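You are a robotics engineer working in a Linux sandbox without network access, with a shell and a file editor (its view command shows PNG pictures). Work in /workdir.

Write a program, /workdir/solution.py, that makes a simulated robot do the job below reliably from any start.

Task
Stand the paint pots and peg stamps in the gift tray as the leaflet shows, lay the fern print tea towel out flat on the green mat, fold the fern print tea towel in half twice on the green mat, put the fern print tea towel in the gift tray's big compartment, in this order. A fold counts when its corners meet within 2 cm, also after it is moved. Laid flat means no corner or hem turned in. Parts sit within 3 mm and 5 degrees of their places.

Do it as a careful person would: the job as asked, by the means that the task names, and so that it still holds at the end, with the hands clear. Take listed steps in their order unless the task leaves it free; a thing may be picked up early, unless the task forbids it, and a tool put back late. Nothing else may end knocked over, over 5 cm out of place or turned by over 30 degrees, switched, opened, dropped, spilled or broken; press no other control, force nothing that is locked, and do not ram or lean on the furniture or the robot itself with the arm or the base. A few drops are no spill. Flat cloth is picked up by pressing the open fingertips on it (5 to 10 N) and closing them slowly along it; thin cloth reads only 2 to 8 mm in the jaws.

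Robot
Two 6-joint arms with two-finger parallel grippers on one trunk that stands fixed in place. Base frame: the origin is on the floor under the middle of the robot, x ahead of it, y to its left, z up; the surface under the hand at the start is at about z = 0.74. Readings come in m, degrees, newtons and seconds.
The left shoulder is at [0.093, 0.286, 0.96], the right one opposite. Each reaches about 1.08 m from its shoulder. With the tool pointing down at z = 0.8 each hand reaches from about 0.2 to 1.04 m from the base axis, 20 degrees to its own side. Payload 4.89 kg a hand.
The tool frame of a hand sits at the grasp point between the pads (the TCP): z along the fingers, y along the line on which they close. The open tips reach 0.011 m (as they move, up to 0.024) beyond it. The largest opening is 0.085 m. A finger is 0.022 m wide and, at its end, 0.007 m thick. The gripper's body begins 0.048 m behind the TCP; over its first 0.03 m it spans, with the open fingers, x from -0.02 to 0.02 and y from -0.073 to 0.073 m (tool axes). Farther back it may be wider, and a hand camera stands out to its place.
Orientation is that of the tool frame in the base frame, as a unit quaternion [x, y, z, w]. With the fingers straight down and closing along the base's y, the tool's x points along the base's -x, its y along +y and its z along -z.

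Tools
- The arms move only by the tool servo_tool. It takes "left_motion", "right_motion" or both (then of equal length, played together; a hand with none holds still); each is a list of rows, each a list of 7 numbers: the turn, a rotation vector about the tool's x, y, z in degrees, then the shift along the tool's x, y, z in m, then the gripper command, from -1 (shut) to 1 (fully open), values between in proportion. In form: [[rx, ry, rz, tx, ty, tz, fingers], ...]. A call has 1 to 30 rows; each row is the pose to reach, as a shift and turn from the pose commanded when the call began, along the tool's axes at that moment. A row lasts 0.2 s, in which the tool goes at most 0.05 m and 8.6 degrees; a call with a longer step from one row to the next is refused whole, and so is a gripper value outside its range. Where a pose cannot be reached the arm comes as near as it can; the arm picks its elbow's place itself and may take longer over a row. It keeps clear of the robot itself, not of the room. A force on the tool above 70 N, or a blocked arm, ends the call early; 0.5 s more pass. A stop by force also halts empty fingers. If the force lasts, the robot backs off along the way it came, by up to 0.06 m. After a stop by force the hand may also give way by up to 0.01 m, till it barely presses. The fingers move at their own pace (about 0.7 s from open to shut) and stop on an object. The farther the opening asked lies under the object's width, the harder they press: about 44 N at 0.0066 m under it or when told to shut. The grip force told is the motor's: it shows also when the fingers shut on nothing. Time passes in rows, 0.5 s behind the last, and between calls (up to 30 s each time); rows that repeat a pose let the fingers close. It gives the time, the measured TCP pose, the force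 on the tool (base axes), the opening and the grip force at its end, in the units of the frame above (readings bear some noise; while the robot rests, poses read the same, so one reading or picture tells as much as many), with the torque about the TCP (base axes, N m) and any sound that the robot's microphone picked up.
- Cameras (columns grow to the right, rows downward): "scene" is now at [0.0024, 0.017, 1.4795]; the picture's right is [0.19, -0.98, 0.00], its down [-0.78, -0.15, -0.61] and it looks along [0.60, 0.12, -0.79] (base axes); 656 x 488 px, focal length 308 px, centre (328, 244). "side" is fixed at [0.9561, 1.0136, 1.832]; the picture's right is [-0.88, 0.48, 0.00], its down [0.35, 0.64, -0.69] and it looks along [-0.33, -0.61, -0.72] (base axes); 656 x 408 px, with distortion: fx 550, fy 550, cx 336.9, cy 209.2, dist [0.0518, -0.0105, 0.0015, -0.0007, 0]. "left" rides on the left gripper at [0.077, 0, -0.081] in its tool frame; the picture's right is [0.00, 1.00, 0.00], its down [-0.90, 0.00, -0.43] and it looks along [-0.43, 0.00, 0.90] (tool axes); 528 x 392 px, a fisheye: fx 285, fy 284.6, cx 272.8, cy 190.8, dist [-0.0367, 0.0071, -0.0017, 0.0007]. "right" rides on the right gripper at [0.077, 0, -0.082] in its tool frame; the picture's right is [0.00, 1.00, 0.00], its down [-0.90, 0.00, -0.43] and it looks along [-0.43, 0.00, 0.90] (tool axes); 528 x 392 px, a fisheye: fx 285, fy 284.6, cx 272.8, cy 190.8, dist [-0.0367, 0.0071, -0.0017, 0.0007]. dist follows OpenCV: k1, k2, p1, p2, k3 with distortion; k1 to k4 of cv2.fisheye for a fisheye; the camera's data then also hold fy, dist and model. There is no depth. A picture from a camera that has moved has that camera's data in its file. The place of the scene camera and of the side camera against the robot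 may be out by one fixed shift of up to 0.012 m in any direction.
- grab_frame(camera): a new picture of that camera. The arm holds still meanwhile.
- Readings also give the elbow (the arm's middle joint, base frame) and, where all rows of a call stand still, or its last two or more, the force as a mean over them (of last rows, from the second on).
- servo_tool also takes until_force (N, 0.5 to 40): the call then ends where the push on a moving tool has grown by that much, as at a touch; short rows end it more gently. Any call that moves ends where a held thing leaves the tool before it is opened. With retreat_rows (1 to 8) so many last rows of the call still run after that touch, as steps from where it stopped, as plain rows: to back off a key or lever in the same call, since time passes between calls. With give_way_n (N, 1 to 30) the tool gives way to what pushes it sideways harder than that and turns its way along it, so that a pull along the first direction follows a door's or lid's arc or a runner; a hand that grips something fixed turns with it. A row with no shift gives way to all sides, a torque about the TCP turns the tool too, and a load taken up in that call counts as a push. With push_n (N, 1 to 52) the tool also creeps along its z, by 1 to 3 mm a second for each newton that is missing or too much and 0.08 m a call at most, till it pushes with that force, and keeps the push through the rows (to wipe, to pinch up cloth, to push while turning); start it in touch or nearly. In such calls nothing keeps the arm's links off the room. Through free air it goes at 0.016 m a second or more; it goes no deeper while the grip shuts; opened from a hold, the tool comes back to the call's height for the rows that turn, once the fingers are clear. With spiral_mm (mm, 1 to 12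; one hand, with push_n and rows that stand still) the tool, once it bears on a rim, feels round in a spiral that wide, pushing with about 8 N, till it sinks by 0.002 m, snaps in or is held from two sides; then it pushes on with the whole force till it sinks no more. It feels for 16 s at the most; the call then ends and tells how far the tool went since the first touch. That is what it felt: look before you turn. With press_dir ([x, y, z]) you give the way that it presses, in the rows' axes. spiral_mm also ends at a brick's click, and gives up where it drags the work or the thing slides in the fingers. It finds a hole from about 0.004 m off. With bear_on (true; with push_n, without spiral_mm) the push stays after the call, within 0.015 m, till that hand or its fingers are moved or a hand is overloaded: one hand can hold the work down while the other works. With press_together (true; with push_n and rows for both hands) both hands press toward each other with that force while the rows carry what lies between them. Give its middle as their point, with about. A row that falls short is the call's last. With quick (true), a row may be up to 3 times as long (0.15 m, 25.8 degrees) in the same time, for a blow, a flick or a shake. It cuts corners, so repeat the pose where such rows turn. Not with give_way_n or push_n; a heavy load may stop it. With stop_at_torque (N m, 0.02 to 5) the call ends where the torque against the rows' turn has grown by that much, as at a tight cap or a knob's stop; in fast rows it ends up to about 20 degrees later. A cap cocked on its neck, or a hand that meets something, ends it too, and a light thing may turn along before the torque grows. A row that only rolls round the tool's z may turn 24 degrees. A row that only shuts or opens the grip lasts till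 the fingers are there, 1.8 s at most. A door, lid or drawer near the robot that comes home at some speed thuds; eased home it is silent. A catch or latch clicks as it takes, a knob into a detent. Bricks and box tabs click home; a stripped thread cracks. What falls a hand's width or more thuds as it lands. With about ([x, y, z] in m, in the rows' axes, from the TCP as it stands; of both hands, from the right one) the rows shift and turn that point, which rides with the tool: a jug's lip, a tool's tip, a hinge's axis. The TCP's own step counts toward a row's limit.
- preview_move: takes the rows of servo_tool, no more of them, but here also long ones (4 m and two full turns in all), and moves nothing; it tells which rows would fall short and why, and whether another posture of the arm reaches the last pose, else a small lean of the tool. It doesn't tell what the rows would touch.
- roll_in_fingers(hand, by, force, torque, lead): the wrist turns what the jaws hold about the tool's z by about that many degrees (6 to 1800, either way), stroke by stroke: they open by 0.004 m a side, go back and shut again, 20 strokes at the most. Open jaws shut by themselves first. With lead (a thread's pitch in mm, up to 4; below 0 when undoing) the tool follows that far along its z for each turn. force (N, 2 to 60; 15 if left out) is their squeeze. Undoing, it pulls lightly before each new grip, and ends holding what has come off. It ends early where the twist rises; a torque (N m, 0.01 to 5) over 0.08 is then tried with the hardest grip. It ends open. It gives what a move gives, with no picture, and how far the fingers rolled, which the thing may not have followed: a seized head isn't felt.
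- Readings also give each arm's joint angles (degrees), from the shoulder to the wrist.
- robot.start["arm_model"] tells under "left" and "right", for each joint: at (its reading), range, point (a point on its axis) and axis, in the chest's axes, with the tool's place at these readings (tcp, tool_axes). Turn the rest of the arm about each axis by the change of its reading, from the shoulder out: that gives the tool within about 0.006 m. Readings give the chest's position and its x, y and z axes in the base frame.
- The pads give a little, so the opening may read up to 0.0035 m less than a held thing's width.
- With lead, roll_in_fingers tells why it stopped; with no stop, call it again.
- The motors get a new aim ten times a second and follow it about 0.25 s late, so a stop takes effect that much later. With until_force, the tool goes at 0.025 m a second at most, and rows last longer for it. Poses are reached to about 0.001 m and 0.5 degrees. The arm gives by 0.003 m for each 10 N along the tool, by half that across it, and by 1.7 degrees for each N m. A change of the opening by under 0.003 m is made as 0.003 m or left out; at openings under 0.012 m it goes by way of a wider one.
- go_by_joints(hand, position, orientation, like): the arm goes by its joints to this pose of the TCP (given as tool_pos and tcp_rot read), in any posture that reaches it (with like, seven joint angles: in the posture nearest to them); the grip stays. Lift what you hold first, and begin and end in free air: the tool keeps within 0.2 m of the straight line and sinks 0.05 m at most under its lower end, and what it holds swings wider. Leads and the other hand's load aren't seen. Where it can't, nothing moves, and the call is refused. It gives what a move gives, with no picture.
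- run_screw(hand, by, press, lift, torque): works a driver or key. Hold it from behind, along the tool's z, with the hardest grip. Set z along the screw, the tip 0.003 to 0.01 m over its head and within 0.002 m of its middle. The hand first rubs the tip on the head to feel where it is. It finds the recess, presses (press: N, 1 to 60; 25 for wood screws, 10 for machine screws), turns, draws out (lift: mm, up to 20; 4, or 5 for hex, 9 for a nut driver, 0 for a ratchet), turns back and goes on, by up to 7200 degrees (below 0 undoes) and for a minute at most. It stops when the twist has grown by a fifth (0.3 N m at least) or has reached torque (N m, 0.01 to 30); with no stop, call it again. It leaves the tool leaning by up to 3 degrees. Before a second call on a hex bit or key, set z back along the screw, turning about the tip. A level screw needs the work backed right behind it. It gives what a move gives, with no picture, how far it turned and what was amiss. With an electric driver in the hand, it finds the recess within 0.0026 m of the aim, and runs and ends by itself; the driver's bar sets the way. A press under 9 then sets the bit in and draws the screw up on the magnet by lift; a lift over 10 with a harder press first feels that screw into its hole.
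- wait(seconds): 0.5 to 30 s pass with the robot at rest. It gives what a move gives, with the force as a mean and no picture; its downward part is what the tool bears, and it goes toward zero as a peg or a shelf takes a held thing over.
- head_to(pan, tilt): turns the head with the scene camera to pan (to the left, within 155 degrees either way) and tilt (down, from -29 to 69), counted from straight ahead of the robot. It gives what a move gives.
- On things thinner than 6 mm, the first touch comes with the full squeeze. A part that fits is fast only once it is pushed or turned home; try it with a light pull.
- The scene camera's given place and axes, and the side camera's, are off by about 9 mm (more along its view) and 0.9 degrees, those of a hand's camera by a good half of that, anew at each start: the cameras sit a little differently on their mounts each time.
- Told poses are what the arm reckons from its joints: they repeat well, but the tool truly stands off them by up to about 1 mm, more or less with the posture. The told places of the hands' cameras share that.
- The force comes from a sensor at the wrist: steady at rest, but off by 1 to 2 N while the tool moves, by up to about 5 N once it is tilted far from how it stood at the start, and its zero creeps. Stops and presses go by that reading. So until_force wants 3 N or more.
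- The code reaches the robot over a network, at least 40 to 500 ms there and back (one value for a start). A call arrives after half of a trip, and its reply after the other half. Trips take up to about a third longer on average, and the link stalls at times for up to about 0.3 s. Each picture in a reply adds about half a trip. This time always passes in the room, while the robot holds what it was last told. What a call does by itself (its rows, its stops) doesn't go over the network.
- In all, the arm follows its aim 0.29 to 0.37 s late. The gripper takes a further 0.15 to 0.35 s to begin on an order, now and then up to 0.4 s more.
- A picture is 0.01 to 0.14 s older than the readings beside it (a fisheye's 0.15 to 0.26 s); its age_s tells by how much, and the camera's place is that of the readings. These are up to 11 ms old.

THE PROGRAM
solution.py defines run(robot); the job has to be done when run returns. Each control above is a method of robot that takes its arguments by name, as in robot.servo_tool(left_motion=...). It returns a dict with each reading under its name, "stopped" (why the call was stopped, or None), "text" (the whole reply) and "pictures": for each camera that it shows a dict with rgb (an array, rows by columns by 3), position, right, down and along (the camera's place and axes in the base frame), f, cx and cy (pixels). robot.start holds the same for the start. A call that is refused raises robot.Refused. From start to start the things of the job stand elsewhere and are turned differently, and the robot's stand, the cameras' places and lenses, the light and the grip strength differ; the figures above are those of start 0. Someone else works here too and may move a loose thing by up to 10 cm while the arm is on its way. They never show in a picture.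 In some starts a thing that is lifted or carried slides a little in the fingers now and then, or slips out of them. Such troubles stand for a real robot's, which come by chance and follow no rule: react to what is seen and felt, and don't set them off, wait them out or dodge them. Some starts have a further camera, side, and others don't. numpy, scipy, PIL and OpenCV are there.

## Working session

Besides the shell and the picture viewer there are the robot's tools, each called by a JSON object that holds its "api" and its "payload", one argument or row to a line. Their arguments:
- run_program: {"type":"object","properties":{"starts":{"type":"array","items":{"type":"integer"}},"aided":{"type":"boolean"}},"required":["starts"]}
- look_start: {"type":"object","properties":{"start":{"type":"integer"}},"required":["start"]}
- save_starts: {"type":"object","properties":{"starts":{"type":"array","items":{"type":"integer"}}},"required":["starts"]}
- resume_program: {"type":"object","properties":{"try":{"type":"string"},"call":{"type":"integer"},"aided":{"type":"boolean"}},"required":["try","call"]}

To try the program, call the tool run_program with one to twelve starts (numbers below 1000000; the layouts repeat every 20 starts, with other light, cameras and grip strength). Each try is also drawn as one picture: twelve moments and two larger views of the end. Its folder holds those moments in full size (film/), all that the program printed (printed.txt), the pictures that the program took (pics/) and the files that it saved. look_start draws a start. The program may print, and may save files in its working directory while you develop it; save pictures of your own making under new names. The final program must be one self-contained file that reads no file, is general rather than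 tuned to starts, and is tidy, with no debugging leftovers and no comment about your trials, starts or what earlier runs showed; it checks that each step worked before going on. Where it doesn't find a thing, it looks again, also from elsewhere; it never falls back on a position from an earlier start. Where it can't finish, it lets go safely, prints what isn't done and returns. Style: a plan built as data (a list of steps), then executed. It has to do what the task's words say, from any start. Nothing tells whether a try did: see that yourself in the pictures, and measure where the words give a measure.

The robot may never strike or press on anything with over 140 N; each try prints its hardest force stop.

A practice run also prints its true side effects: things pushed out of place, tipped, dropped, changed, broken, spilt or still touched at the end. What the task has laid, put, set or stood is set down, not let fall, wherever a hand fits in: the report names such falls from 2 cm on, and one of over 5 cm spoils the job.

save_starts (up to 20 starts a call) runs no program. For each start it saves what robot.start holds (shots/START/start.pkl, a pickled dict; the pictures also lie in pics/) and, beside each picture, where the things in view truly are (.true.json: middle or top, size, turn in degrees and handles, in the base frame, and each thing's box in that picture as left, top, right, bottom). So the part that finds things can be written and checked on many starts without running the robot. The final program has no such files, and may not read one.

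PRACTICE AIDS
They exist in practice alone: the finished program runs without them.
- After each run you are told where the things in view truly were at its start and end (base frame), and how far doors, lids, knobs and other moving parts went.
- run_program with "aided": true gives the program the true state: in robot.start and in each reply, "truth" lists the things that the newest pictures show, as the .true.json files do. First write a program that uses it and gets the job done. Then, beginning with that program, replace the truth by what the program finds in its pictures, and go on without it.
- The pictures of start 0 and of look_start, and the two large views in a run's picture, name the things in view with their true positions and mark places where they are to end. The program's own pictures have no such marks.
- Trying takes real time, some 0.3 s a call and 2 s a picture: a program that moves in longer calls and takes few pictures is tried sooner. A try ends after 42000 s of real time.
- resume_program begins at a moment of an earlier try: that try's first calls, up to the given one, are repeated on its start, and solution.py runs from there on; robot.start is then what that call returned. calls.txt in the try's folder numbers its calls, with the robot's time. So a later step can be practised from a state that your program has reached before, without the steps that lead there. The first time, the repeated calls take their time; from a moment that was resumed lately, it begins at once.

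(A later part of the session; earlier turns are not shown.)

```bash
cd /workdir; ls runs; tail -qn1 runs/01[2-7]*/printed.txt; cat runs/012*/printed.txt
```

```text
002_start0
003_start4
004_start4
005_start4
006_start4
007_start4
008_start4
009_start4
010_start4
011_start4
012_start1
012_start11
012_start13
012_start17
012_start19
012_start8
real 43.990851402282715
real 43.67401838302612
real 39.66615843772888
real 41.813920736312866
real 44.22248911857605
real 41.506232023239136
left err mm [-0.2  0.2 -0.3] deg [ 0.   -0.05  0.  ] room 67 [-10.9, 13.5, 0.0, 78.6, 77.4, 92.9, -10.6] None
right err mm [-0.2  0.   0. ] deg [-0.21 -0.18 -0.14] room 64 [-1.4, 15.0, 0.0, 76.6, 76.8, 90.1, -1.4] None
left err mm [-0.1 -0.4  0.2] deg [-0.23 -0.05 -0.03] room 43 [12.9, 41.2, 0.0, 54.8, 81.3, 86.9, 12.4] None
right err mm [-0.3 -0.1 -0.7] deg [-0.21  0.06 -0.14] room 55 [0.4, 33.9, 0.0, 67.0, 85.8, 89.7, 0.3] None
left err mm [ 0.1 -0.2  0.1] deg [0.14 0.01 0.03] room 65 [9.4, 29.7, 0.0, 89.4, 119.0, 80.0, 89.4] None
right err mm [-0.2 -0.2 -0.1] deg [ 0.1  -0.06  0.08] room 65 [-5.2, 24.7, 0.0, 96.5, 118.5, 80.3, 74.7] None
left err mm [-0.1 -0.1  0.2] deg [ 0.    0.34 -0.11] room 67 [13.0, 25.7, 0.0, 79.1, 104.5, 89.9, 13.1] None
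right err mm [-0.1 -0.3  0.2] deg [0.   0.11 0.23] room 75 [-1.3, 19.1, 0.0, 88.6, 107.6, 90.0, -1.1] None
left err mm [ 0.  -0.1  0.3] deg [-0.22 -0.09  0.05] room 66 [16.3, 33.3, 0.0, 82.3, 111.4, 99.0, -63.5] None
right err mm [ 0.   0.  -0.1] deg [0.07 0.1  0.03] room 65 [2.5, 26.7, 0.0, 93.6, 118.1, 99.9, -77.3] None
left err mm [ 0.2  0.  -0.1] deg [-0.12 -0.02  0.1 ] room 73 [11.2, 32.9, 0.0, 88.0, 111.1, 88.2, 10.9] None
right err mm [ 0.  -0.9  0.1] deg [-0.11 -0.13 -0.01] room 68 [-3.2, 27.7, 0.0, 96.6, 114.4, 90.5, -3.2] None
left err mm [-0.4  0.4  0. ] deg [0.21 0.06 0.14] room 49 [-5.4, 35.8, 0.0, 60.9, 81.6, 91.2, -5.3] None
right err mm [-0.  -0.   0.4] deg [ 0.01  0.17 -0.11] room 45 [-12.6, 38.0, 0.0, 57.2, 80.4, 93.3, -12.3] None
right err mm [-0.1 -0.2 -0.2] deg [ 0.34  0.23 -0.11] room 71 [-8.6, 37.0, 0.0, 83.2, 120.0, 90.3, -8.6] None
left err mm [ 0.2 -0.3 -0.1] deg [0.23 0.11 0.11] room 58 [-6.3, 39.4, 0.0, 69.4, 108.6, 89.8, -6.4] None
right err mm [ 0.1 -0.1 -0.2] deg [ 0.23 -0.23 -0.11] room 65 [-16.6, 40.5, 0.0, 77.1, 117.9, 90.1, -16.7] None
left err mm [ 0.1  0.2 -0.2] deg [-0.06  0.1  -0.26] room 60 [-6.3, 41.4, 0.0, 72.2, 113.5, 89.9, 53.8] None
right err mm [0.3 0.4 0.3] deg [ 0.23 -0.23 -0.11] room 75 [-16.2, 34.4, 0.0, 87.8, 122.5, 90.1, -16.3] None
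left err mm [ 0.3  0.3 -0.3] deg [ 0.04 -0.16 -0.1 ] room 61 [-6.3, 42.5, 0.0, 73.5, 116.1, 89.8, -66.3] None
right err mm [-0.4  0.3  0.5] deg [-0.23  0.   -0.11] room 51 [-12.3, 18.4, 0.0, 113.3, 131.7, 89.8, -12.4] None
right err mm [-0.3 -0.3  0. ] deg [-0.34  0.   -0.11] room 47 [-9.1, 50.1, 0.0, 59.3, 109.4, 89.7, -9.2] None
right err mm [ 0.1 -0.5  0.2] deg [0.23 0.   0.34] room 48 [-13.8, 49.7, 0.0, 60.0, 109.8, 90.2, -13.4] None
right err mm [-0.4  0.5 -0.1] deg [ 0.11  0.11 -0.11] room 51 [-23.4, 18.4, 0.0, 113.4, 131.8, 90.2, -23.5] None
left err mm [-0.7 -0.  -0. ] deg [ 0.03 -0.12 -0.07] room 59 [-6.2, 43.7, 0.0, 71.2, 115.0, 89.8, -66.1] None
left err mm [0.4 0.1 0.2] deg [ 0.02 -0.09 -0.06] room 59 [-6.2, 43.8, 0.0, 71.0, 115.0, 89.8, -66.1] None
left err mm [0.4 0.1 0.1] deg [ 0.02 -0.07 -0.04] room 59 [-6.2, 43.8, 0.0, 71.0, 115.0, 89.8, -66.1] None
left err mm [-0.6  0.1  0.1] deg [ 0.01 -0.05 -0.03] room 59 [-6.2, 43.7, 0.0, 71.3, 115.1, 89.8, -66.1] None
real 43.990851402282715
left err mm [-0.3  0.1 -0.1] deg [ 0.1  -0.05  0.13] room 67 [-11.0, 13.5, 0.0, 78.5, 77.3, 92.8, -10.7] None
right err mm [-0.2  0.   0.3] deg [0.1  0.06 0.13] room 64 [-1.3, 15.2, 0.0, 76.2, 76.4, 90.4, -1.2] None
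left err mm [ 0.4  0.1 -0.7] deg [ 0.1  -0.05  0.13] room 65 [1.3, 27.3, 0.0, 77.2, 89.5, 89.6, 1.2] None
right err mm [-0.2  0.4 -0.4] deg [0.21 0.17 0.14] room 56 [12.9, 33.6, 0.0, 67.5, 86.2, 86.8, 12.6] None
left err mm [0.  0.3 0.3] deg [-0.03  0.01  0.09] room 59 [-4.6, 19.0, 0.0, 105.0, 121.3, 80.2, 75.0] None
right err mm [ 0.4  0.2 -0.2] deg [ 0.03  0.01 -0.09] room 65 [9.2, 23.8, 0.0, 98.7, 122.3, 80.0, 89.2] None
left err mm [-0.4 -0.5  0.3] deg [-0.11  0.    0.  ] room 67 [-0.3, 12.9, 0.0, 96.8, 109.7, 90.1, -0.3] None
right err mm [-0.4  0.1  0.5] deg [-0.11 -0.11  0.  ] room 75 [13.2, 18.9, 0.0, 88.9, 107.9, 90.0, 13.2] None
left err mm [-0.1  0.1 -0.3] deg [-0.07  0.1  -0.03] room 62 [3.8, 21.2, 0.0, 101.8, 120.6, 99.8, -76.0] None
right err mm [-0.3  0.2  0.2] deg [ 0.21 -0.08  0.04] room 66 [16.7, 27.3, 0.0, 92.0, 115.0, 99.0, -63.0] None
left err mm [-0.2  0.1  0.5] deg [-0.35 -0.02  0.08] room 59 [-2.3, 22.3, 0.0, 104.9, 117.2, 90.7, -2.3] None
right err mm [ 0.5 -0.4 -0.5] deg [-0.36 -0.02  0.2 ] room 66 [11.0, 27.1, 0.0, 97.6, 115.0, 87.8, 11.0] None
left err mm [-0.2  0.4 -0.4] deg [-0.1   0.06 -0.13] room 49 [-18.9, 35.6, 0.0, 61.4, 82.8, 94.9, -18.3] None
right err mm [-0.1  0.1  0.3] deg [ 0.33 -0.05  0.16] room 50 [-0.3, 35.0, 0.0, 62.1, 82.0, 90.3, -0.1] None
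right err mm [0.5 0.2 0.3] deg [-0.34  0.23  0.11] room 73 [-6.3, 32.5, 0.0, 90.9, 123.2, 89.7, -6.2] None
left err mm [-0.1  0.  -0.5] deg [ 0.    0.34 -0.11] room 57 [-18.7, 39.6, 0.0, 69.1, 108.4, 90.1, -18.6] None
right err mm [ 0.   0.3 -0.1] deg [0.34 0.   0.11] room 69 [-0.8, 30.2, 0.0, 94.8, 125.1, 90.3, -0.7] None
left err mm [-0.5  0.3 -0.5] deg [0.1  0.06 0.1 ] room 60 [-18.8, 41.4, 0.0, 72.2, 113.7, 90.0, 41.1] None
right err mm [ 0.2  0.4 -0.3] deg [0.34 0.   0.11] room 73 [-1.5, 36.3, 0.0, 84.5, 120.8, 90.3, -1.4] None
left err mm [-0.2  0.4 -0.3] deg [-0.06 -0.1  -0.1 ] room 61 [-18.8, 42.6, 0.0, 73.3, 116.0, 89.9, -78.7] None
right err mm [-0.5 -0.2  0.2] deg [-0.34 -0.23  0.11] room 46 [3.5, 15.3, 0.0, 117.9, 133.4, 89.8, 3.5] None
right err mm [ 0.4  0.8 -0.9] deg [-0.34 -0.11  0.11] room 59 [-4.8, 43.9, 0.0, 71.0, 115.0, 89.7, -4.8] None
right err mm [-0.8  0.1 -0.7] deg [-0.11  0.34 -0.46] room 57 [2.3, 45.2, 0.0, 68.4, 113.3, 89.9, 1.9] None
right err mm [-0.7  0.   0. ] deg [-0.23  0.    0.  ] room 67 [6.8, 28.8, 0.0, 97.2, 126.0, 89.8, 6.8] None
left err mm [-0.4  0.1  0.2] deg [-0.04 -0.07 -0.23] room 59 [-18.5, 43.9, 0.0, 71.0, 114.9, 89.9, -78.4] None
left err mm [0.4 0.3 0.2] deg [-0.03 -0.06 -0.17] room 59 [-18.5, 44.0, 0.0, 70.7, 114.8, 89.9, -78.4] None
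left err mm [-0.3 -0.9 -0.7] deg [-0.02 -0.04 -0.13] room 59 [-18.5, 43.9, 0.0, 71.0, 115.0, 89.9, -78.3] None
left err mm [0.5 0.5 0.3] deg [-0.02 -0.03 -0.1 ] room 59 [-18.5, 44.0, 0.0, 70.7, 114.8, 89.9, -78.4] None
real 43.67401838302612
left err mm [-0.1  0.5  0.6] deg [ 0.23 -0.07  0.03] room 67 [-11.1, 13.5, 0.0, 78.5, 77.3, 92.6, -10.7] None
right err mm [ 0.1 -0.2  0.3] deg [0.1  0.06 0.13] room 64 [-1.3, 15.2, 0.0, 76.3, 76.4, 90.4, -1.2] None
left err mm [ 0.1  0.3 -0.5] deg [0.   0.06 0.  ] room 67 [12.3, 12.8, 0.0, 97.4, 95.6, 86.9, 11.9] None
right err mm [-0.2 -0.2  0.2] deg [0.1  0.06 0.13] room 63 [6.1, 9.8, 0.0, 101.1, 95.8, 88.5, 6.0] None
left err mm [-0.4  0.  -0.1] deg [-0.25  0.12 -0.09] room 40 [7.2, 4.9, 0.0, 123.6, 127.8, 79.9, 87.2] None
right err mm [0.  0.4 0. ] deg [-0.29 -0.01 -0.21] room 37 [-0.7, 1.7, 0.0, 126.7, 126.8, 80.1, 79.0] None
left err mm [-0.7  0.6 -0.2] deg [ 0.11 -0.11 -0.11] room 51 [12.5, -1.5, 0.0, 112.9, 111.5, 89.9, 12.6] None
right err mm [-0.5 -0.1 -0.1] deg [-0.23 -0.11  0.  ] room 48 [4.8, -5.2, 0.0, 116.3, 111.2, 89.9, 4.8] None
left err mm [-0.3 -0.1 -0.1] deg [ 0.04 -0.14 -0.02] room 47 [17.2, 9.3, 0.0, 117.2, 121.9, 98.8, -62.4] None
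right err mm [ 0.1 -0.4 -0.6] deg [-0.27 -0.04 -0.  ] room 42 [10.0, 5.8, 0.0, 121.7, 123.7, 99.2, -69.7] None
left err mm [-0.3  0.3  0.4] deg [-0.24  0.1   0.09] room 41 [9.9, 9.3, 0.0, 123.0, 122.2, 88.5, 9.6] None
right err mm [ 0.3  0.1 -0.3] deg [0.09 0.21 0.24] room 37 [2.2, 6.5, 0.0, 126.4, 122.6, 89.7, 2.3] None
left err mm [-0.1 -0.1  0.2] deg [ 0.11 -0.3   0.01] room 70 [-10.5, 13.0, 0.0, 94.0, 92.5, 92.5, -10.1] None
right err mm [-0.3  0.1  0.6] deg [ 0.21 -0.18  0.14] room 67 [-9.6, 10.1, 0.0, 97.5, 93.1, 92.6, -9.2] None
right err mm [ 0.2 -0.3  0.4] deg [-0.11  0.    0.11] room 42 [-7.8, 12.0, 0.0, 122.2, 134.1, 89.9, -7.7] None
left err mm [-0.5 -0.1  0.4] deg [ 0.    0.11 -0.11] room 49 [-0.6, 9.0, 0.0, 114.6, 123.5, 90.0, -0.5] None
right err mm [ 0.1  0.3 -0.2] deg [-0.11  0.    0.11] room 54 [-14.2, 20.8, 0.0, 109.9, 130.6, 89.9, -14.1] None
left err mm [0.2 0.4 0. ] deg [ 0.1   0.06 -0.  ] room 47 [-0.6, 12.6, 0.0, 117.6, 130.3, 90.0, 59.3] None
right err mm [ 0.7 -0.4  0.1] deg [-0.11  0.    0.11] room 41 [-17.4, 11.5, 0.0, 122.9, 134.4, 89.9, -17.3] None
left err mm [-0.  -0.1  0.1] deg [-0.06 -0.1   0.  ] room 45 [-0.6, 14.7, 0.0, 118.7, 133.3, 89.9, -60.6] None
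right err mm [ 0.  -0.8 -0.3] deg [-0.11  0.    0.11] room 22 [-7.3, -6.7, 0.0, 142.3, 135.7, 89.9, -7.2] None
right err mm [-0.3  1.1  0. ] deg [-0.11  0.11  0.11] room 63 [-6.0, 26.3, 0.0, 101.2, 127.4, 89.9, -5.9] None
right err mm [-0.3  0.5  0.1] deg [ 0.46 -0.11 -0.34] room 52 [-6.6, 19.1, 0.0, 112.4, 131.6, 90.3, -7.0] None
right err mm [ 0.2 -0.7 -0.3] deg [ 0.11  0.   -0.46] room 28 [-20.8, 0.4, 0.0, 135.9, 136.3, 90.1, -21.2] None
left err mm [ 0.2 -0.2  0.1] deg [-0.04 -0.07 -0.1 ] room 47 [-0.6, 15.8, 0.0, 117.1, 132.9, 89.9, -60.5] None
left err mm [ 0.1 -0.2  0.1] deg [-0.03 -0.06 -0.07] room 47 [-0.6, 15.8, 0.0, 117.1, 132.9, 89.9, -60.5] None
left err mm [-0.1  1.1 -0.1] deg [-0.02 -0.04 -0.06] room 47 [-0.7, 15.8, 0.0, 117.1, 132.9, 89.9, -60.7] None
left err mm [ 0.2 -0.1  0.1] deg [-0.02 -0.03 -0.04] room 47 [-0.6, 15.8, 0.0, 117.1, 132.9, 89.9, -60.5] None
real 39.66615843772888
left err mm [-0.5  0.2  0.1] deg [ 0.11 -0.07  0.01] room 67 [-11.0, 13.5, 0.0, 78.6, 77.3, 92.7, -10.6] None
right err mm [-0.5  0.5  0.3] deg [-0.01 -0.05  0.11] room 64 [-1.3, 15.1, 0.0, 76.4, 76.6, 90.3, -1.2] None
left err mm [ 0.   0.  -0.4] deg [0.11 0.06 0.01] room 65 [1.3, 27.3, 0.0, 77.2, 89.5, 89.5, 1.3] None
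right err mm [ 0.   0.4 -0.9] deg [0.1  0.06 0.13] room 56 [12.9, 33.5, 0.0, 67.7, 86.5, 86.7, 12.5] None
left err mm [0.2 0.5 0.4] deg [-0.09  0.11  0.01] room 59 [-4.6, 19.0, 0.0, 104.8, 121.2, 80.3, 75.1] None
right err mm [ 0.  -0.7  0. ] deg [0.01 0.02 0.07] room 65 [9.1, 23.7, 0.0, 98.9, 122.4, 80.0, 89.2] None
left err mm [-0.2  0.2 -0.2] deg [ 0.   -0.23  0.  ] room 67 [-0.4, 12.8, 0.0, 97.0, 110.0, 90.0, -0.4] None
right err mm [-0.2 -0.4  0. ] deg [-0.23  0.11 -0.23] room 75 [13.1, 19.0, 0.0, 88.8, 107.7, 89.8, 12.9] None
left err mm [ 0.  -0.2 -0.1] deg [ 0.27  0.12 -0.16] room 62 [3.7, 21.3, 0.0, 101.7, 120.3, 99.7, -75.8] None
right err mm [-0.1  0.3 -0.2] deg [0.06 0.09 0.1 ] room 66 [16.7, 27.4, 0.0, 91.8, 114.8, 99.0, -62.8] None
left err mm [ 0.3 -0.5  0.3] deg [-0.12 -0.13  0.1 ] room 59 [-2.3, 22.4, 0.0, 104.9, 117.3, 90.6, -2.4] None
right err mm [ 0.1 -0.   0. ] deg [0.23 0.1  0.02] room 66 [11.2, 27.2, 0.0, 97.4, 114.7, 88.3, 11.0] None
left err mm [-0.4  0.3  0.4] deg [ 0.08 -0.18  0.24] room 39 [-17.2, 41.7, 0.0, 51.0, 78.4, 94.2, -16.9] None
right err mm [-0.5 -0.4 -0.4] deg [ 0.14 -0.07 -0.21] room 57 [-0.7, 30.3, 0.0, 69.6, 85.1, 90.4, -0.9] None
right err mm [0.1 0.1 0.4] deg [0.   0.   0.23] room 70 [3.3, 31.0, 0.0, 93.5, 124.4, 90.0, 3.5] None
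left err mm [ 0.5 -0.3 -0.4] deg [-0.11  0.    0.23] room 63 [-20.7, 19.2, 0.0, 101.4, 120.6, 90.1, -20.9] None
right err mm [ 0.2  0.3 -0.3] deg [0.   0.   0.23] room 65 [-3.9, 40.3, 0.0, 77.4, 117.7, 90.0, -3.6] None
left err mm [ 0.1 -0.4 -0.1] deg [-0.17  0.3  -0.  ] room 60 [-20.8, 22.3, 0.0, 103.8, 125.8, 89.9, 39.3] None
right err mm [-0.1 -0.6  0.2] deg [0.   0.   0.23] room 74 [-2.3, 33.2, 0.0, 89.8, 123.0, 90.0, -2.1] None
left err mm [ 0.7 -0.3 -0.5] deg [ 0.06  0.1  -0.1 ] room 59 [-20.7, 24.1, 0.0, 104.9, 128.8, 90.1, -80.6] None
right err mm [-0.4 -0.1 -0.2] deg [ 0.    0.   -0.23] room 61 [12.6, 25.3, 0.0, 102.9, 128.1, 90.0, 12.3] None
right err mm [ 0.1 -0.6 -0.2] deg [-0.11  0.11 -0.23] room 66 [-7.3, 28.4, 0.0, 97.8, 126.1, 89.9, -7.6] None
right err mm [0.1 0.2 0. ] deg [ 0.    0.11 -0.23] room 70 [3.0, 38.0, 0.0, 81.4, 119.3, 90.0, 2.7] None
right err mm [-0.5  0.4  0.3] deg [-0.11  0.   -0.23] room 43 [-12.7, 12.6, 0.0, 121.4, 134.0, 89.9, -13.0] None
left err mm [-0.1  0.6  0.2] deg [ 0.2   0.12 -0.07] room 61 [-20.4, 25.1, 0.0, 103.2, 128.0, 90.1, -80.3] None
left err mm [ 0.1 -0.3  0.1] deg [-0.01  0.05 -0.06] room 61 [-20.3, 25.1, 0.0, 103.2, 128.1, 90.1, -80.2] None
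left err mm [ 0.1 -0.3  0.1] deg [-0.01  0.03 -0.04] room 61 [-20.3, 25.1, 0.0, 103.2, 128.1, 90.1, -80.2] None
left err mm [-0.2  0.6 -0.9] deg [-0.    0.03 -0.03] room 61 [-20.4, 25.1, 0.0, 103.2, 128.2, 90.1, -80.3] None
real 41.813920736312866
left err mm [-0.2 -0.1 -0.1] deg [ 0.11 -0.07  0.01] room 66 [-11.0, 13.4, 0.0, 78.6, 77.4, 92.7, -10.7] None
right err mm [0.1 0.4 0.6] deg [0.   0.06 0.  ] room 64 [-1.3, 15.2, 0.0, 76.2, 76.3, 90.3, -1.3] None
left err mm [ 0.  -0.4 -0.6] deg [-0.01  0.06  0.11] room 59 [9.7, 31.3, 0.0, 71.2, 87.7, 87.5, 9.3] None
right err mm [-0.2 -0.2 -0.5] deg [0.   0.17 0.  ] room 63 [4.8, 28.7, 0.0, 75.1, 88.7, 88.8, 4.6] None
left err mm [-0.5  0.5  0.4] deg [-0.11 -0.05  0.01] room 63 [5.4, 21.9, 0.0, 101.1, 122.2, 80.1, 85.3] None
right err mm [ 0.1 -0.1 -0.2] deg [ 0.11 -0.05 -0.01] room 60 [-0.5, 20.1, 0.0, 103.6, 121.7, 80.2, 79.3] None
left err mm [ 0.3 -0.3 -0.2] deg [ 0.   -0.23  0.  ] room 72 [9.5, 16.9, 0.0, 91.8, 108.8, 90.0, 9.5] None
right err mm [-0.2  0.1 -0.1] deg [ 0.   -0.11  0.  ] room 69 [3.6, 14.2, 0.0, 95.2, 109.5, 90.0, 3.6] None
left err mm [-0.1  0.1  0.2] deg [ 0.04 -0.14 -0.02] room 66 [13.2, 25.2, 0.0, 95.3, 116.6, 99.1, -66.5] None
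right err mm [0.1 0.1 0.4] deg [-0.11 -0.05  0.01] room 64 [7.6, 22.6, 0.0, 99.4, 118.9, 99.5, -72.2] None
left err mm [ 0.   0.1 -0.1] deg [0.22 0.1  0.13] room 64 [7.3, 25.4, 0.0, 100.3, 115.7, 88.6, 7.1] None
right err mm [0.  0.  0.2] deg [ 0.01 -0.13 -0.11] room 61 [1.6, 23.3, 0.0, 103.5, 116.9, 89.8, 1.5] None
left err mm [0.1 0.2 0.2] deg [0.   0.06 0.  ] room 55 [-7.4, 32.2, 0.0, 66.5, 83.8, 92.0, -7.2] None
right err mm [ 0.  -0.4 -0.3] deg [-0.2  -0.05 -0.26] room 54 [-8.3, 32.5, 0.0, 66.2, 83.9, 92.0, -8.2] None
right err mm [-0.1  0.2  0. ] deg [ 0.23  0.11 -0.11] room 67 [-5.7, 28.9, 0.0, 96.9, 125.8, 90.2, -5.9] None
left err mm [-0.   0.4  0.7] deg [0.   0.11 0.  ] room 52 [-10.4, 11.6, 0.0, 111.4, 122.9, 90.0, -10.4] None
right err mm [-0.2 -0.2  0.1] deg [ 0.23  0.23 -0.11] room 59 [-10.9, 43.6, 0.0, 71.3, 114.8, 90.2, -11.0] None
left err mm [-0.6  0.2  0. ] deg [ 0.1   0.06 -0.  ] room 50 [-10.4, 14.9, 0.0, 114.4, 129.4, 89.9, 49.6] None
right err mm [ 0.   0.1 -0.4] deg [ 0.23  0.11 -0.11] room 66 [-13.0, 28.5, 0.0, 97.7, 126.2, 90.2, -13.2] None
left err mm [-0.1  0.  -0.1] deg [-0.14  0.21 -0.1 ] room 49 [-10.3, 17.0, 0.0, 115.5, 132.5, 90.2, -70.2] None
right err mm [0.7 0.2 0. ] deg [ 0.11 -0.11  0.23] room 58 [-2.5, 23.0, 0.0, 106.5, 129.6, 90.1, -2.3] None
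right err mm [-0.1 -0.4  0. ] deg [0.   0.   0.23] room 74 [-5.4, 35.6, 0.0, 85.7, 121.4, 90.0, -5.2] None
right err mm [-0.2 -0.1  0. ] deg [ 0.   -0.11  0.23] room 73 [-12.4, 36.1, 0.0, 84.8, 121.0, 90.0, -12.1] None
right err mm [ 0.  -0.1 -0.6] deg [ 0.11 -0.23  0.23] room 55 [-12.9, 21.5, 0.0, 108.9, 130.6, 90.0, -12.7] None
left err mm [ 0.  -0.1 -0.1] deg [-0.01  0.1  -0.07] room 50 [-10.1, 18.1, 0.0, 113.8, 131.9, 90.2, -70.0] None
left err mm [0. 0. 0.] deg [-0.1   0.13 -0.06] room 50 [-10.1, 18.1, 0.0, 113.8, 131.9, 90.2, -70.0] None
left err mm [ 0.  -0.1 -0.1] deg [-0.08  0.1  -0.04] room 50 [-10.1, 18.1, 0.0, 113.8, 131.9, 90.2, -70.0] None
left err mm [ 0.   0.  -0.1] deg [-0.06  0.08 -0.03] room 50 [-10.1, 18.1, 0.0, 113.8, 131.9, 90.2, -70.0] None
real 44.22248911857605
left err mm [-0.3  0.5  0.2] deg [ 0.23 -0.07  0.03] room 66 [-11.1, 13.4, 0.0, 78.7, 77.4, 92.6, -10.7] None
right err mm [0.1 0.  0. ] deg [0.34 0.06 0.04] room 64 [-1.2, 15.3, 0.0, 76.2, 76.4, 90.6, -1.2] None
left err mm [-0.3  0.1 -0.4] deg [-0.11  0.17 -0.01] room 48 [9.1, 38.3, 0.0, 59.6, 83.0, 87.7, 8.8] None
right err mm [-0.2 -0.2  0.2] deg [-0.1  -0.07 -0.13] room 52 [4.4, 35.5, 0.0, 64.3, 84.9, 88.7, 4.1] None
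left err mm [ 0.  -0.2  0.4] deg [-0.1   0.1   0.09] room 65 [5.0, 27.6, 0.0, 92.5, 119.2, 79.9, 84.8] None
right err mm [-0.2  0.  -0.2] deg [-0.09  0.09  0.22] room 65 [-0.5, 25.7, 0.0, 95.2, 119.1, 80.1, 79.5] None
left err mm [-0.2  0.2  0. ] deg [ 0.23  0.   -0.11] room 71 [8.6, 23.0, 0.0, 83.2, 106.2, 89.8, 8.7] None
right err mm [0.2 0.3 0.2] deg [ 0.11 -0.23 -0.11] room 75 [3.4, 20.5, 0.0, 86.7, 107.4, 90.1, 3.3] None
left err mm [-0.2  0.4 -0.1] deg [ 0.01  0.18 -0.02] room 66 [12.2, 30.9, 0.0, 86.5, 113.4, 99.4, -67.4] None
right err mm [0.2 0.4 0. ] deg [-0.02  0.02  0.02] room 65 [7.0, 28.3, 0.0, 90.8, 116.1, 99.6, -72.7] None
left err mm [0.2 0.3 0.5] deg [-0.25 -0.13  0.21] room 73 [6.9, 30.8, 0.0, 91.5, 112.4, 89.1, 6.6] None
right err mm [ 0.1  0.3 -0.4] deg [-0.02 -0.02  0.23] room 69 [1.5, 28.9, 0.0, 94.6, 113.6, 89.7, 1.7] None
left err mm [ 0.   0.1 -0.2] deg [-0.13  0.06  0.1 ] room 15 [-8.3, 55.0, 0.0, 26.8, 67.0, 92.2, -8.1] None
right err mm [-0.   0.1 -0.2] deg [-0.13  0.17  0.1 ] room 43 [-8.7, 39.6, 0.0, 54.5, 79.1, 92.1, -8.3] None
right err mm [ 0.3  0.  -0.1] deg [0.11 0.34 0.11] room 75 [-4.5, 34.3, 0.0, 87.9, 121.9, 90.1, -4.4] None
left err mm [ 0.6 -0.3  0.1] deg [-0.11  0.    0.  ] room 73 [-11.2, 26.4, 0.0, 90.7, 117.2, 90.1, -11.2] None
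right err mm [0.  0.5 0. ] deg [ 0.   -0.11  0.11] room 55 [-13.5, 46.2, 0.0, 66.7, 113.0, 90.0, -13.4] None
left err mm [-0.3 -0.2 -0.5] deg [-0.26 -0.02  0.16] room 71 [-11.2, 29.1, 0.0, 93.3, 122.2, 90.1, 48.7] None
right err mm [ 0.7  0.2 -0.1] deg [ 0.   -0.11  0.11] room 69 [-12.6, 38.5, 0.0, 80.6, 119.2, 90.0, -12.5] None
left err mm [ 0.1  0.  -0.1] deg [0.  0.  0.1] room 70 [-11.3, 30.5, 0.0, 94.3, 124.8, 90.0, -71.3] None
right err mm [ 0.  -0.3  0. ] deg [ 0.   -0.11  0.11] room 51 [-5.6, 18.8, 0.0, 112.9, 131.8, 90.0, -5.5] None
right err mm [-0.2  0.6  0. ] deg [ 0.   -0.11  0.11] room 46 [-4.5, 51.0, 0.0, 57.7, 108.8, 90.0, -4.5] None
right err mm [-0.2 -0.4  0.4] deg [-0.11  0.   -0.34] room 62 [-5.0, 42.0, 0.0, 74.2, 116.2, 90.0, -5.4] None
right err mm [ 0.9 -0.7 -0.2] deg [-0.11  0.11 -0.34] room 63 [-22.1, 26.5, 0.0, 101.0, 127.4, 89.9, -22.6] None
left err mm [-0.2  0.2  0.3] deg [-0.    0.   -0.02] room 72 [-11.1, 31.6, 0.0, 92.4, 124.0, 90.0, -71.1] None
left err mm [-0.3  0.3  0.2] deg [-0.    0.   -0.02] room 72 [-11.1, 31.6, 0.0, 92.5, 124.0, 90.0, -71.1] None
left err mm [-0.3  0.3  0.2] deg [-0.    0.   -0.01] room 72 [-11.1, 31.6, 0.0, 92.5, 124.0, 90.0, -71.1] None
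left err mm [ 0.7 -0.3 -0.6] deg [ 0.1  -0.06 -0.01] room 72 [-11.0, 31.8, 0.0, 92.3, 124.1, 90.0, -71.0] None
real 41.506232023239136
```

```bash
cd /workdir; ls; ls src dev exp; cat src/a_head.py src/b_camera.py src/c_rig.py
```

```text
dev
exp
pics
runs
shots
solution.py
src
start0
dev:
common.py
m.png
mont.py
scenes_0.png
scenes_12.png
scenes_18.png
scenes_6.png
truth.txt

exp:
e1.py
e2.py
e3.py
e4.py
e5.py
survey.py

src:
a_head.py
b_camera.py
base0.py
c_rig.py
"""Packs the gift set: stands the pots and stamps in the tray, then spreads, folds and adds the towel.

Lengths are in metres and angles in degrees, in the robot's base frame.
"""
import cv2
import numpy as np
from scipy import ndimage
from scipy.optimize import least_squares, minimize
from scipy.spatial.transform import Rotation

HANDS = ("left", "right")
UP = np.array([0.0, 0.0, 1.0])
WIDE = 0.085  # the largest opening


class Trouble(Exception):
    """A step didn't work out."""


# ---------------------------------------------------------------- geometry

def turn(axis, degrees):
    return Rotation.from_euler(axis, degrees, degrees=True).as_matrix()


def tool(yaw=0.0, pitch=0.0, roll=0.0):
    """Tool axes: fingers down and camera toward the robot at zero; pitch swings the tips away from the camera."""
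    return turn("z", yaw) @ turn("y", -pitch) @ turn("x", roll) @ np.diag([-1.0, 1.0, -1.0])


def unit(v):
    v = np.asarray(v, float)
    return v / max(np.linalg.norm(v), 1e-12)


def heading(v):
    return float(np.degrees(np.arctan2(v[1], v[0])))


def direction(degrees):
    return np.array([np.cos(np.radians(degrees)), np.sin(np.radians(degrees))])


def left_of(v):
    return np.array([-v[1], v[0]])


def wrap(degrees, period=360.0):
    return (degrees + period / 2) % period - period / 2


def at(xy, z):
    xy = np.asarray(xy, float)[..., :2]
    return np.concatenate([xy, np.broadcast_to(z, xy.shape[:-1])[..., None]], -1)


def distance(a, b):
    return float(np.linalg.norm(np.asarray(a) - np.asarray(b)))


def tip_reach(width):
    """How far the fingertips stand beyond the TCP at an opening."""
    return float(np.interp(width, [0.02, 0.03, 0.04, 0.06, WIDE], [0.0235, 0.023, 0.0218, 0.018, 0.0101]))


# ---------------------------------------------------------------- pictures

class Picture:
    """A picture with its camera model; mount corrects the told place (shift, turn; camera axes)."""

    def __init__(self, data, mount=None):
        self.rgb = np.ascontiguousarray(data["rgb"][..., :3], np.uint8)
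        self.told = np.array(data["position"], float), np.array([data["right"], data["down"], data["along"]], float).T
        self.focal = np.array([data["f"], data.get("fy", data["f"])], float)
        self.centre = np.array([data["cx"], data["cy"]], float)
        self.fisheye = np.array(data["dist"], float) if data.get("model") == "fisheye" else None
        self.remount(np.zeros(6) if mount is None else mount)

    def remount(self, mount):
        place, axes = self.told
        self.place = place + axes @ mount[:3]
        self.axes = axes @ Rotation.from_rotvec(mount[3:]).as_matrix()

    def bend(self, angle):
        k, square = self.fisheye, angle * angle
        return 1 + square * (k[0] + square * (k[1] + square * (k[2] + square * k[3])))

    def project(self, points):
        local = (np.asarray(points, float) - self.place) @ self.axes
        if self.fisheye is None:
            scale = 1 / np.maximum(local[..., 2], 1e-6)
        else:
            radius = np.maximum(np.hypot(local[..., 0], local[..., 1]), 1e-9)
            angle = np.minimum(np.arctan2(radius, local[..., 2]), 1.5)
            scale = angle * self.bend(angle) / radius
        return local[..., :2] * scale[..., None] * self.focal + self.centre

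    def rays(self, pixels):
        flat = (np.asarray(pixels, float) - self.centre) / self.focal
        depth = np.ones(flat.shape[:-1])
        if self.fisheye is not None:
            angle = radius = np.maximum(np.linalg.norm(flat, axis=-1), 1e-9)
            for _ in range(6):
                angle = radius / self.bend(angle)
            flat, depth = flat * (np.sin(angle) / radius)[..., None], np.cos(angle)
        return np.concatenate([flat, depth[..., None]], -1) @ self.axes.T

    def on_plane(self, pixels, z):
        """Where the pixels' rays meet the level plane at height z."""
        rays = self.rays(pixels)
        return self.place[:2] + rays[..., :2] * ((z - self.place[2]) / np.minimum(rays[..., 2], -1e-3))[..., None]

    def sample(self, image, pixels):
        pixels = np.asarray(pixels, np.float32)
        grid = pixels.reshape(-1, pixels.shape[-2], 2)
        values = cv2.remap(image, grid[..., 0], grid[..., 1], cv2.INTER_LINEAR, borderValue=0)
        return values.reshape(pixels.shape[:-1] + image.shape[2:])


# ---------------------------------------------------------------- the robot

class Arm:
    """Kinematics of one arm, to tell beforehand which poses it reaches."""

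    def __init__(self, model, chest):
        self.chest = np.array(chest, float)
        self.moving = [i for i, axis in enumerate(model["axis"]) if np.any(axis)]
        self.zero = np.array(model["at"], float)[self.moving]
        self.limits = np.array(model["range"], float)[self.moving]
        self.points = np.array(model["point"], float)[self.moving]
        self.axes = np.array([unit(model["axis"][i]) for i in self.moving])
        self.tcp = np.array(model["tcp"], float)
        self.tool_axes = Rotation.from_matrix(np.array(model["tool_axes"], float).T).as_matrix()

    def forward(self, angles):
        turns = Rotation.from_rotvec(self.axes * (angles - self.zero)[:, None], degrees=True).as_matrix()
        axes, shift, joints, lines = np.eye(3), self.chest, [], []
        for point, axis, step in zip(self.points, self.axes, turns):
            joints.append(axes @ point + shift)
            lines.append(axes @ axis)
            axes = axes @ step
            shift = joints[-1] - axes @ point
        return axes @ self.tcp + shift, axes @ self.tool_axes, np.array(joints), np.array(lines)

    def solve(self, place, axes, seed):
        """Joint angles for a pose in the posture of seed, or None."""
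        angles = np.array(seed, float)
        for _ in range(60):
            tcp, tool_axes, joints, lines = self.forward(angles)
            error = np.r_[place - tcp, 0.3 * Rotation.from_matrix(axes @ tool_axes.T).as_rotvec()]
            if np.linalg.norm(error) < 3e-4:
                return angles
            jacobian = np.r_[np.cross(lines, tcp - joints).T, 0.3 * lines.T]
            step = np.degrees(np.linalg.solve(jacobian.T @ jacobian + 1e-4 * np.eye(6), jacobian.T @ error))
            angles += step * min(1.0, 20 / np.abs(step).max())
        return None

    def room(self, angles):
        """Degrees left before a joint's end, a stretched elbow or a straight wrist."""
        if angles is None:
            return -90.0
        ends = np.minimum(angles - self.limits[:, 0], self.limits[:, 1] - angles).min()
        return float(min(ends, angles[2] - 12, angles[4] - 15, 165 - angles[4]))


class Rig:
    """Moves the hands to poses in the base frame and takes pictures."""

    def __init__(self, robot):
        self.robot = robot
        self.reading = robot.start
        self.arms = {h: Arm(robot.start["arm_model"][h], robot.start["chest position"]) for h in HANDS}
        self.aim = {h: self.pose(h) for h in HANDS}
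        self.opening = {h: WIDE for h in HANDS}
        self.mount = {h: np.zeros(6) for h in HANDS}

    def pose(self, hand):
        return (np.array(self.reading[hand + "_tool_pos"], float),
                Rotation.from_quat(self.reading[hand + "_tcp_rot"]).as_matrix())

    def width(self, hand):
        return self.reading[hand + "_grip_width"]

    def force(self, hand):
        return np.array(self.reading[hand + "_wrist_force"], float)

    def joints(self, hand):
        return np.array(self.reading[hand + "_joint angles"], float)[self.arms[hand].moving]

    def room(self, hand, place, axes):
        arm = self.arms[hand]
        return arm.room(arm.solve(np.asarray(place, float), axes, arm.zero))

    def picture(self, camera):
        return Picture(self.robot.grab_frame(camera=camera)["pictures"][camera], self.mount.get(camera))

    def play(self, tracks, **options):
        """Sends each hand through its list of (place, axes, opening); gives why it stopped, or None."""
        length = max(len(track) for track in tracks.values())
        tracks = {h: track + track[-1:] * (length - len(track)) for h, track in tracks.items()}
        for first in range(0, length, 30):
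            motions = {}
            for hand, track in tracks.items():
                origin, frame = self.aim[hand]
                motions[hand + "_motion"] = [
                    np.r_[Rotation.from_matrix(frame.T @ axes).as_rotvec(degrees=True), frame.T @ (place - origin),
                          np.clip(2 * opening / WIDE - 1, -1, 1)].tolist()
                    for place, axes, opening in track[first:first + 30]]
            self.reading = self.robot.servo_tool(**motions, **options)
            stopped = self.reading["stopped"]
            for hand, track in tracks.items():
                place, axes, self.opening[hand] = track[first:first + 30][-1]
                self.follow(hand, place, axes, bool(stopped or "push_n" in options))
            if stopped:
                return stopped
        return None

    def follow(self, hand, place, axes, cut_short):
        """Keeps the record of the commanded pose, from which rows count, in line with the readings."""
        now, now_axes = self.pose(hand)
        twist = Rotation.from_matrix(axes.T @ now_axes).as_rotvec()
        twist_share = 1.0 if np.linalg.norm(twist) > np.radians(1.2) else 0.0 if cut_short else 0.25
        share = 1.0 if cut_short or distance(now, place) > 0.002 else 0.25
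        self.aim[hand] = (place + share * (now - place), axes @ Rotation.from_rotvec(twist_share * twist).as_matrix())

    def track(self, hand, poses, step=0.045, rows=1):
        """Rows along straight legs through (place, axes, opening) poses; None keeps a value."""
        (place, axes), opening, track = self.aim[hand], self.opening[hand], []
        for pose in poses:
            pose = tuple(pose) + (None,) * (3 - len(pose))
            goal = place if pose[0] is None else np.asarray(pose[0], float)
            goal_axes = axes if pose[1] is None else pose[1]
            opening = opening if pose[2] is None else pose[2]
            twist = self.twist(hand, place, axes, goal, goal_axes)
            count = int(max(rows, np.ceil(distance(goal, place) / step), np.ceil(np.linalg.norm(twist) / 0.14)))
            track += [(place + (goal - place) * k / count,
                       axes @ Rotation.from_rotvec(twist * k / count).as_matrix(), opening)
                      for k in range(1, count + 1)]
            place, axes = goal, goal_axes
        return track

    def twist(self, hand, place, axes, goal, goal_axes):
        return Rotation.from_matrix(axes.T @ goal_axes).as_rotvec()

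    def move(self, step=0.045, rest=0, options=None, **goals):
        """Moves the hands together, each to a (place, axes, opening), and rests for some rows."""
        rows = max(len(self.track(h, [goal], step)) for h, goal in goals.items())
        tracks = {h: self.track(h, [goal], step, rows) for h, goal in goals.items()}
        return self.play({h: t + t[-1:] * rest for h, t in tracks.items()}, **(options or {}))
```

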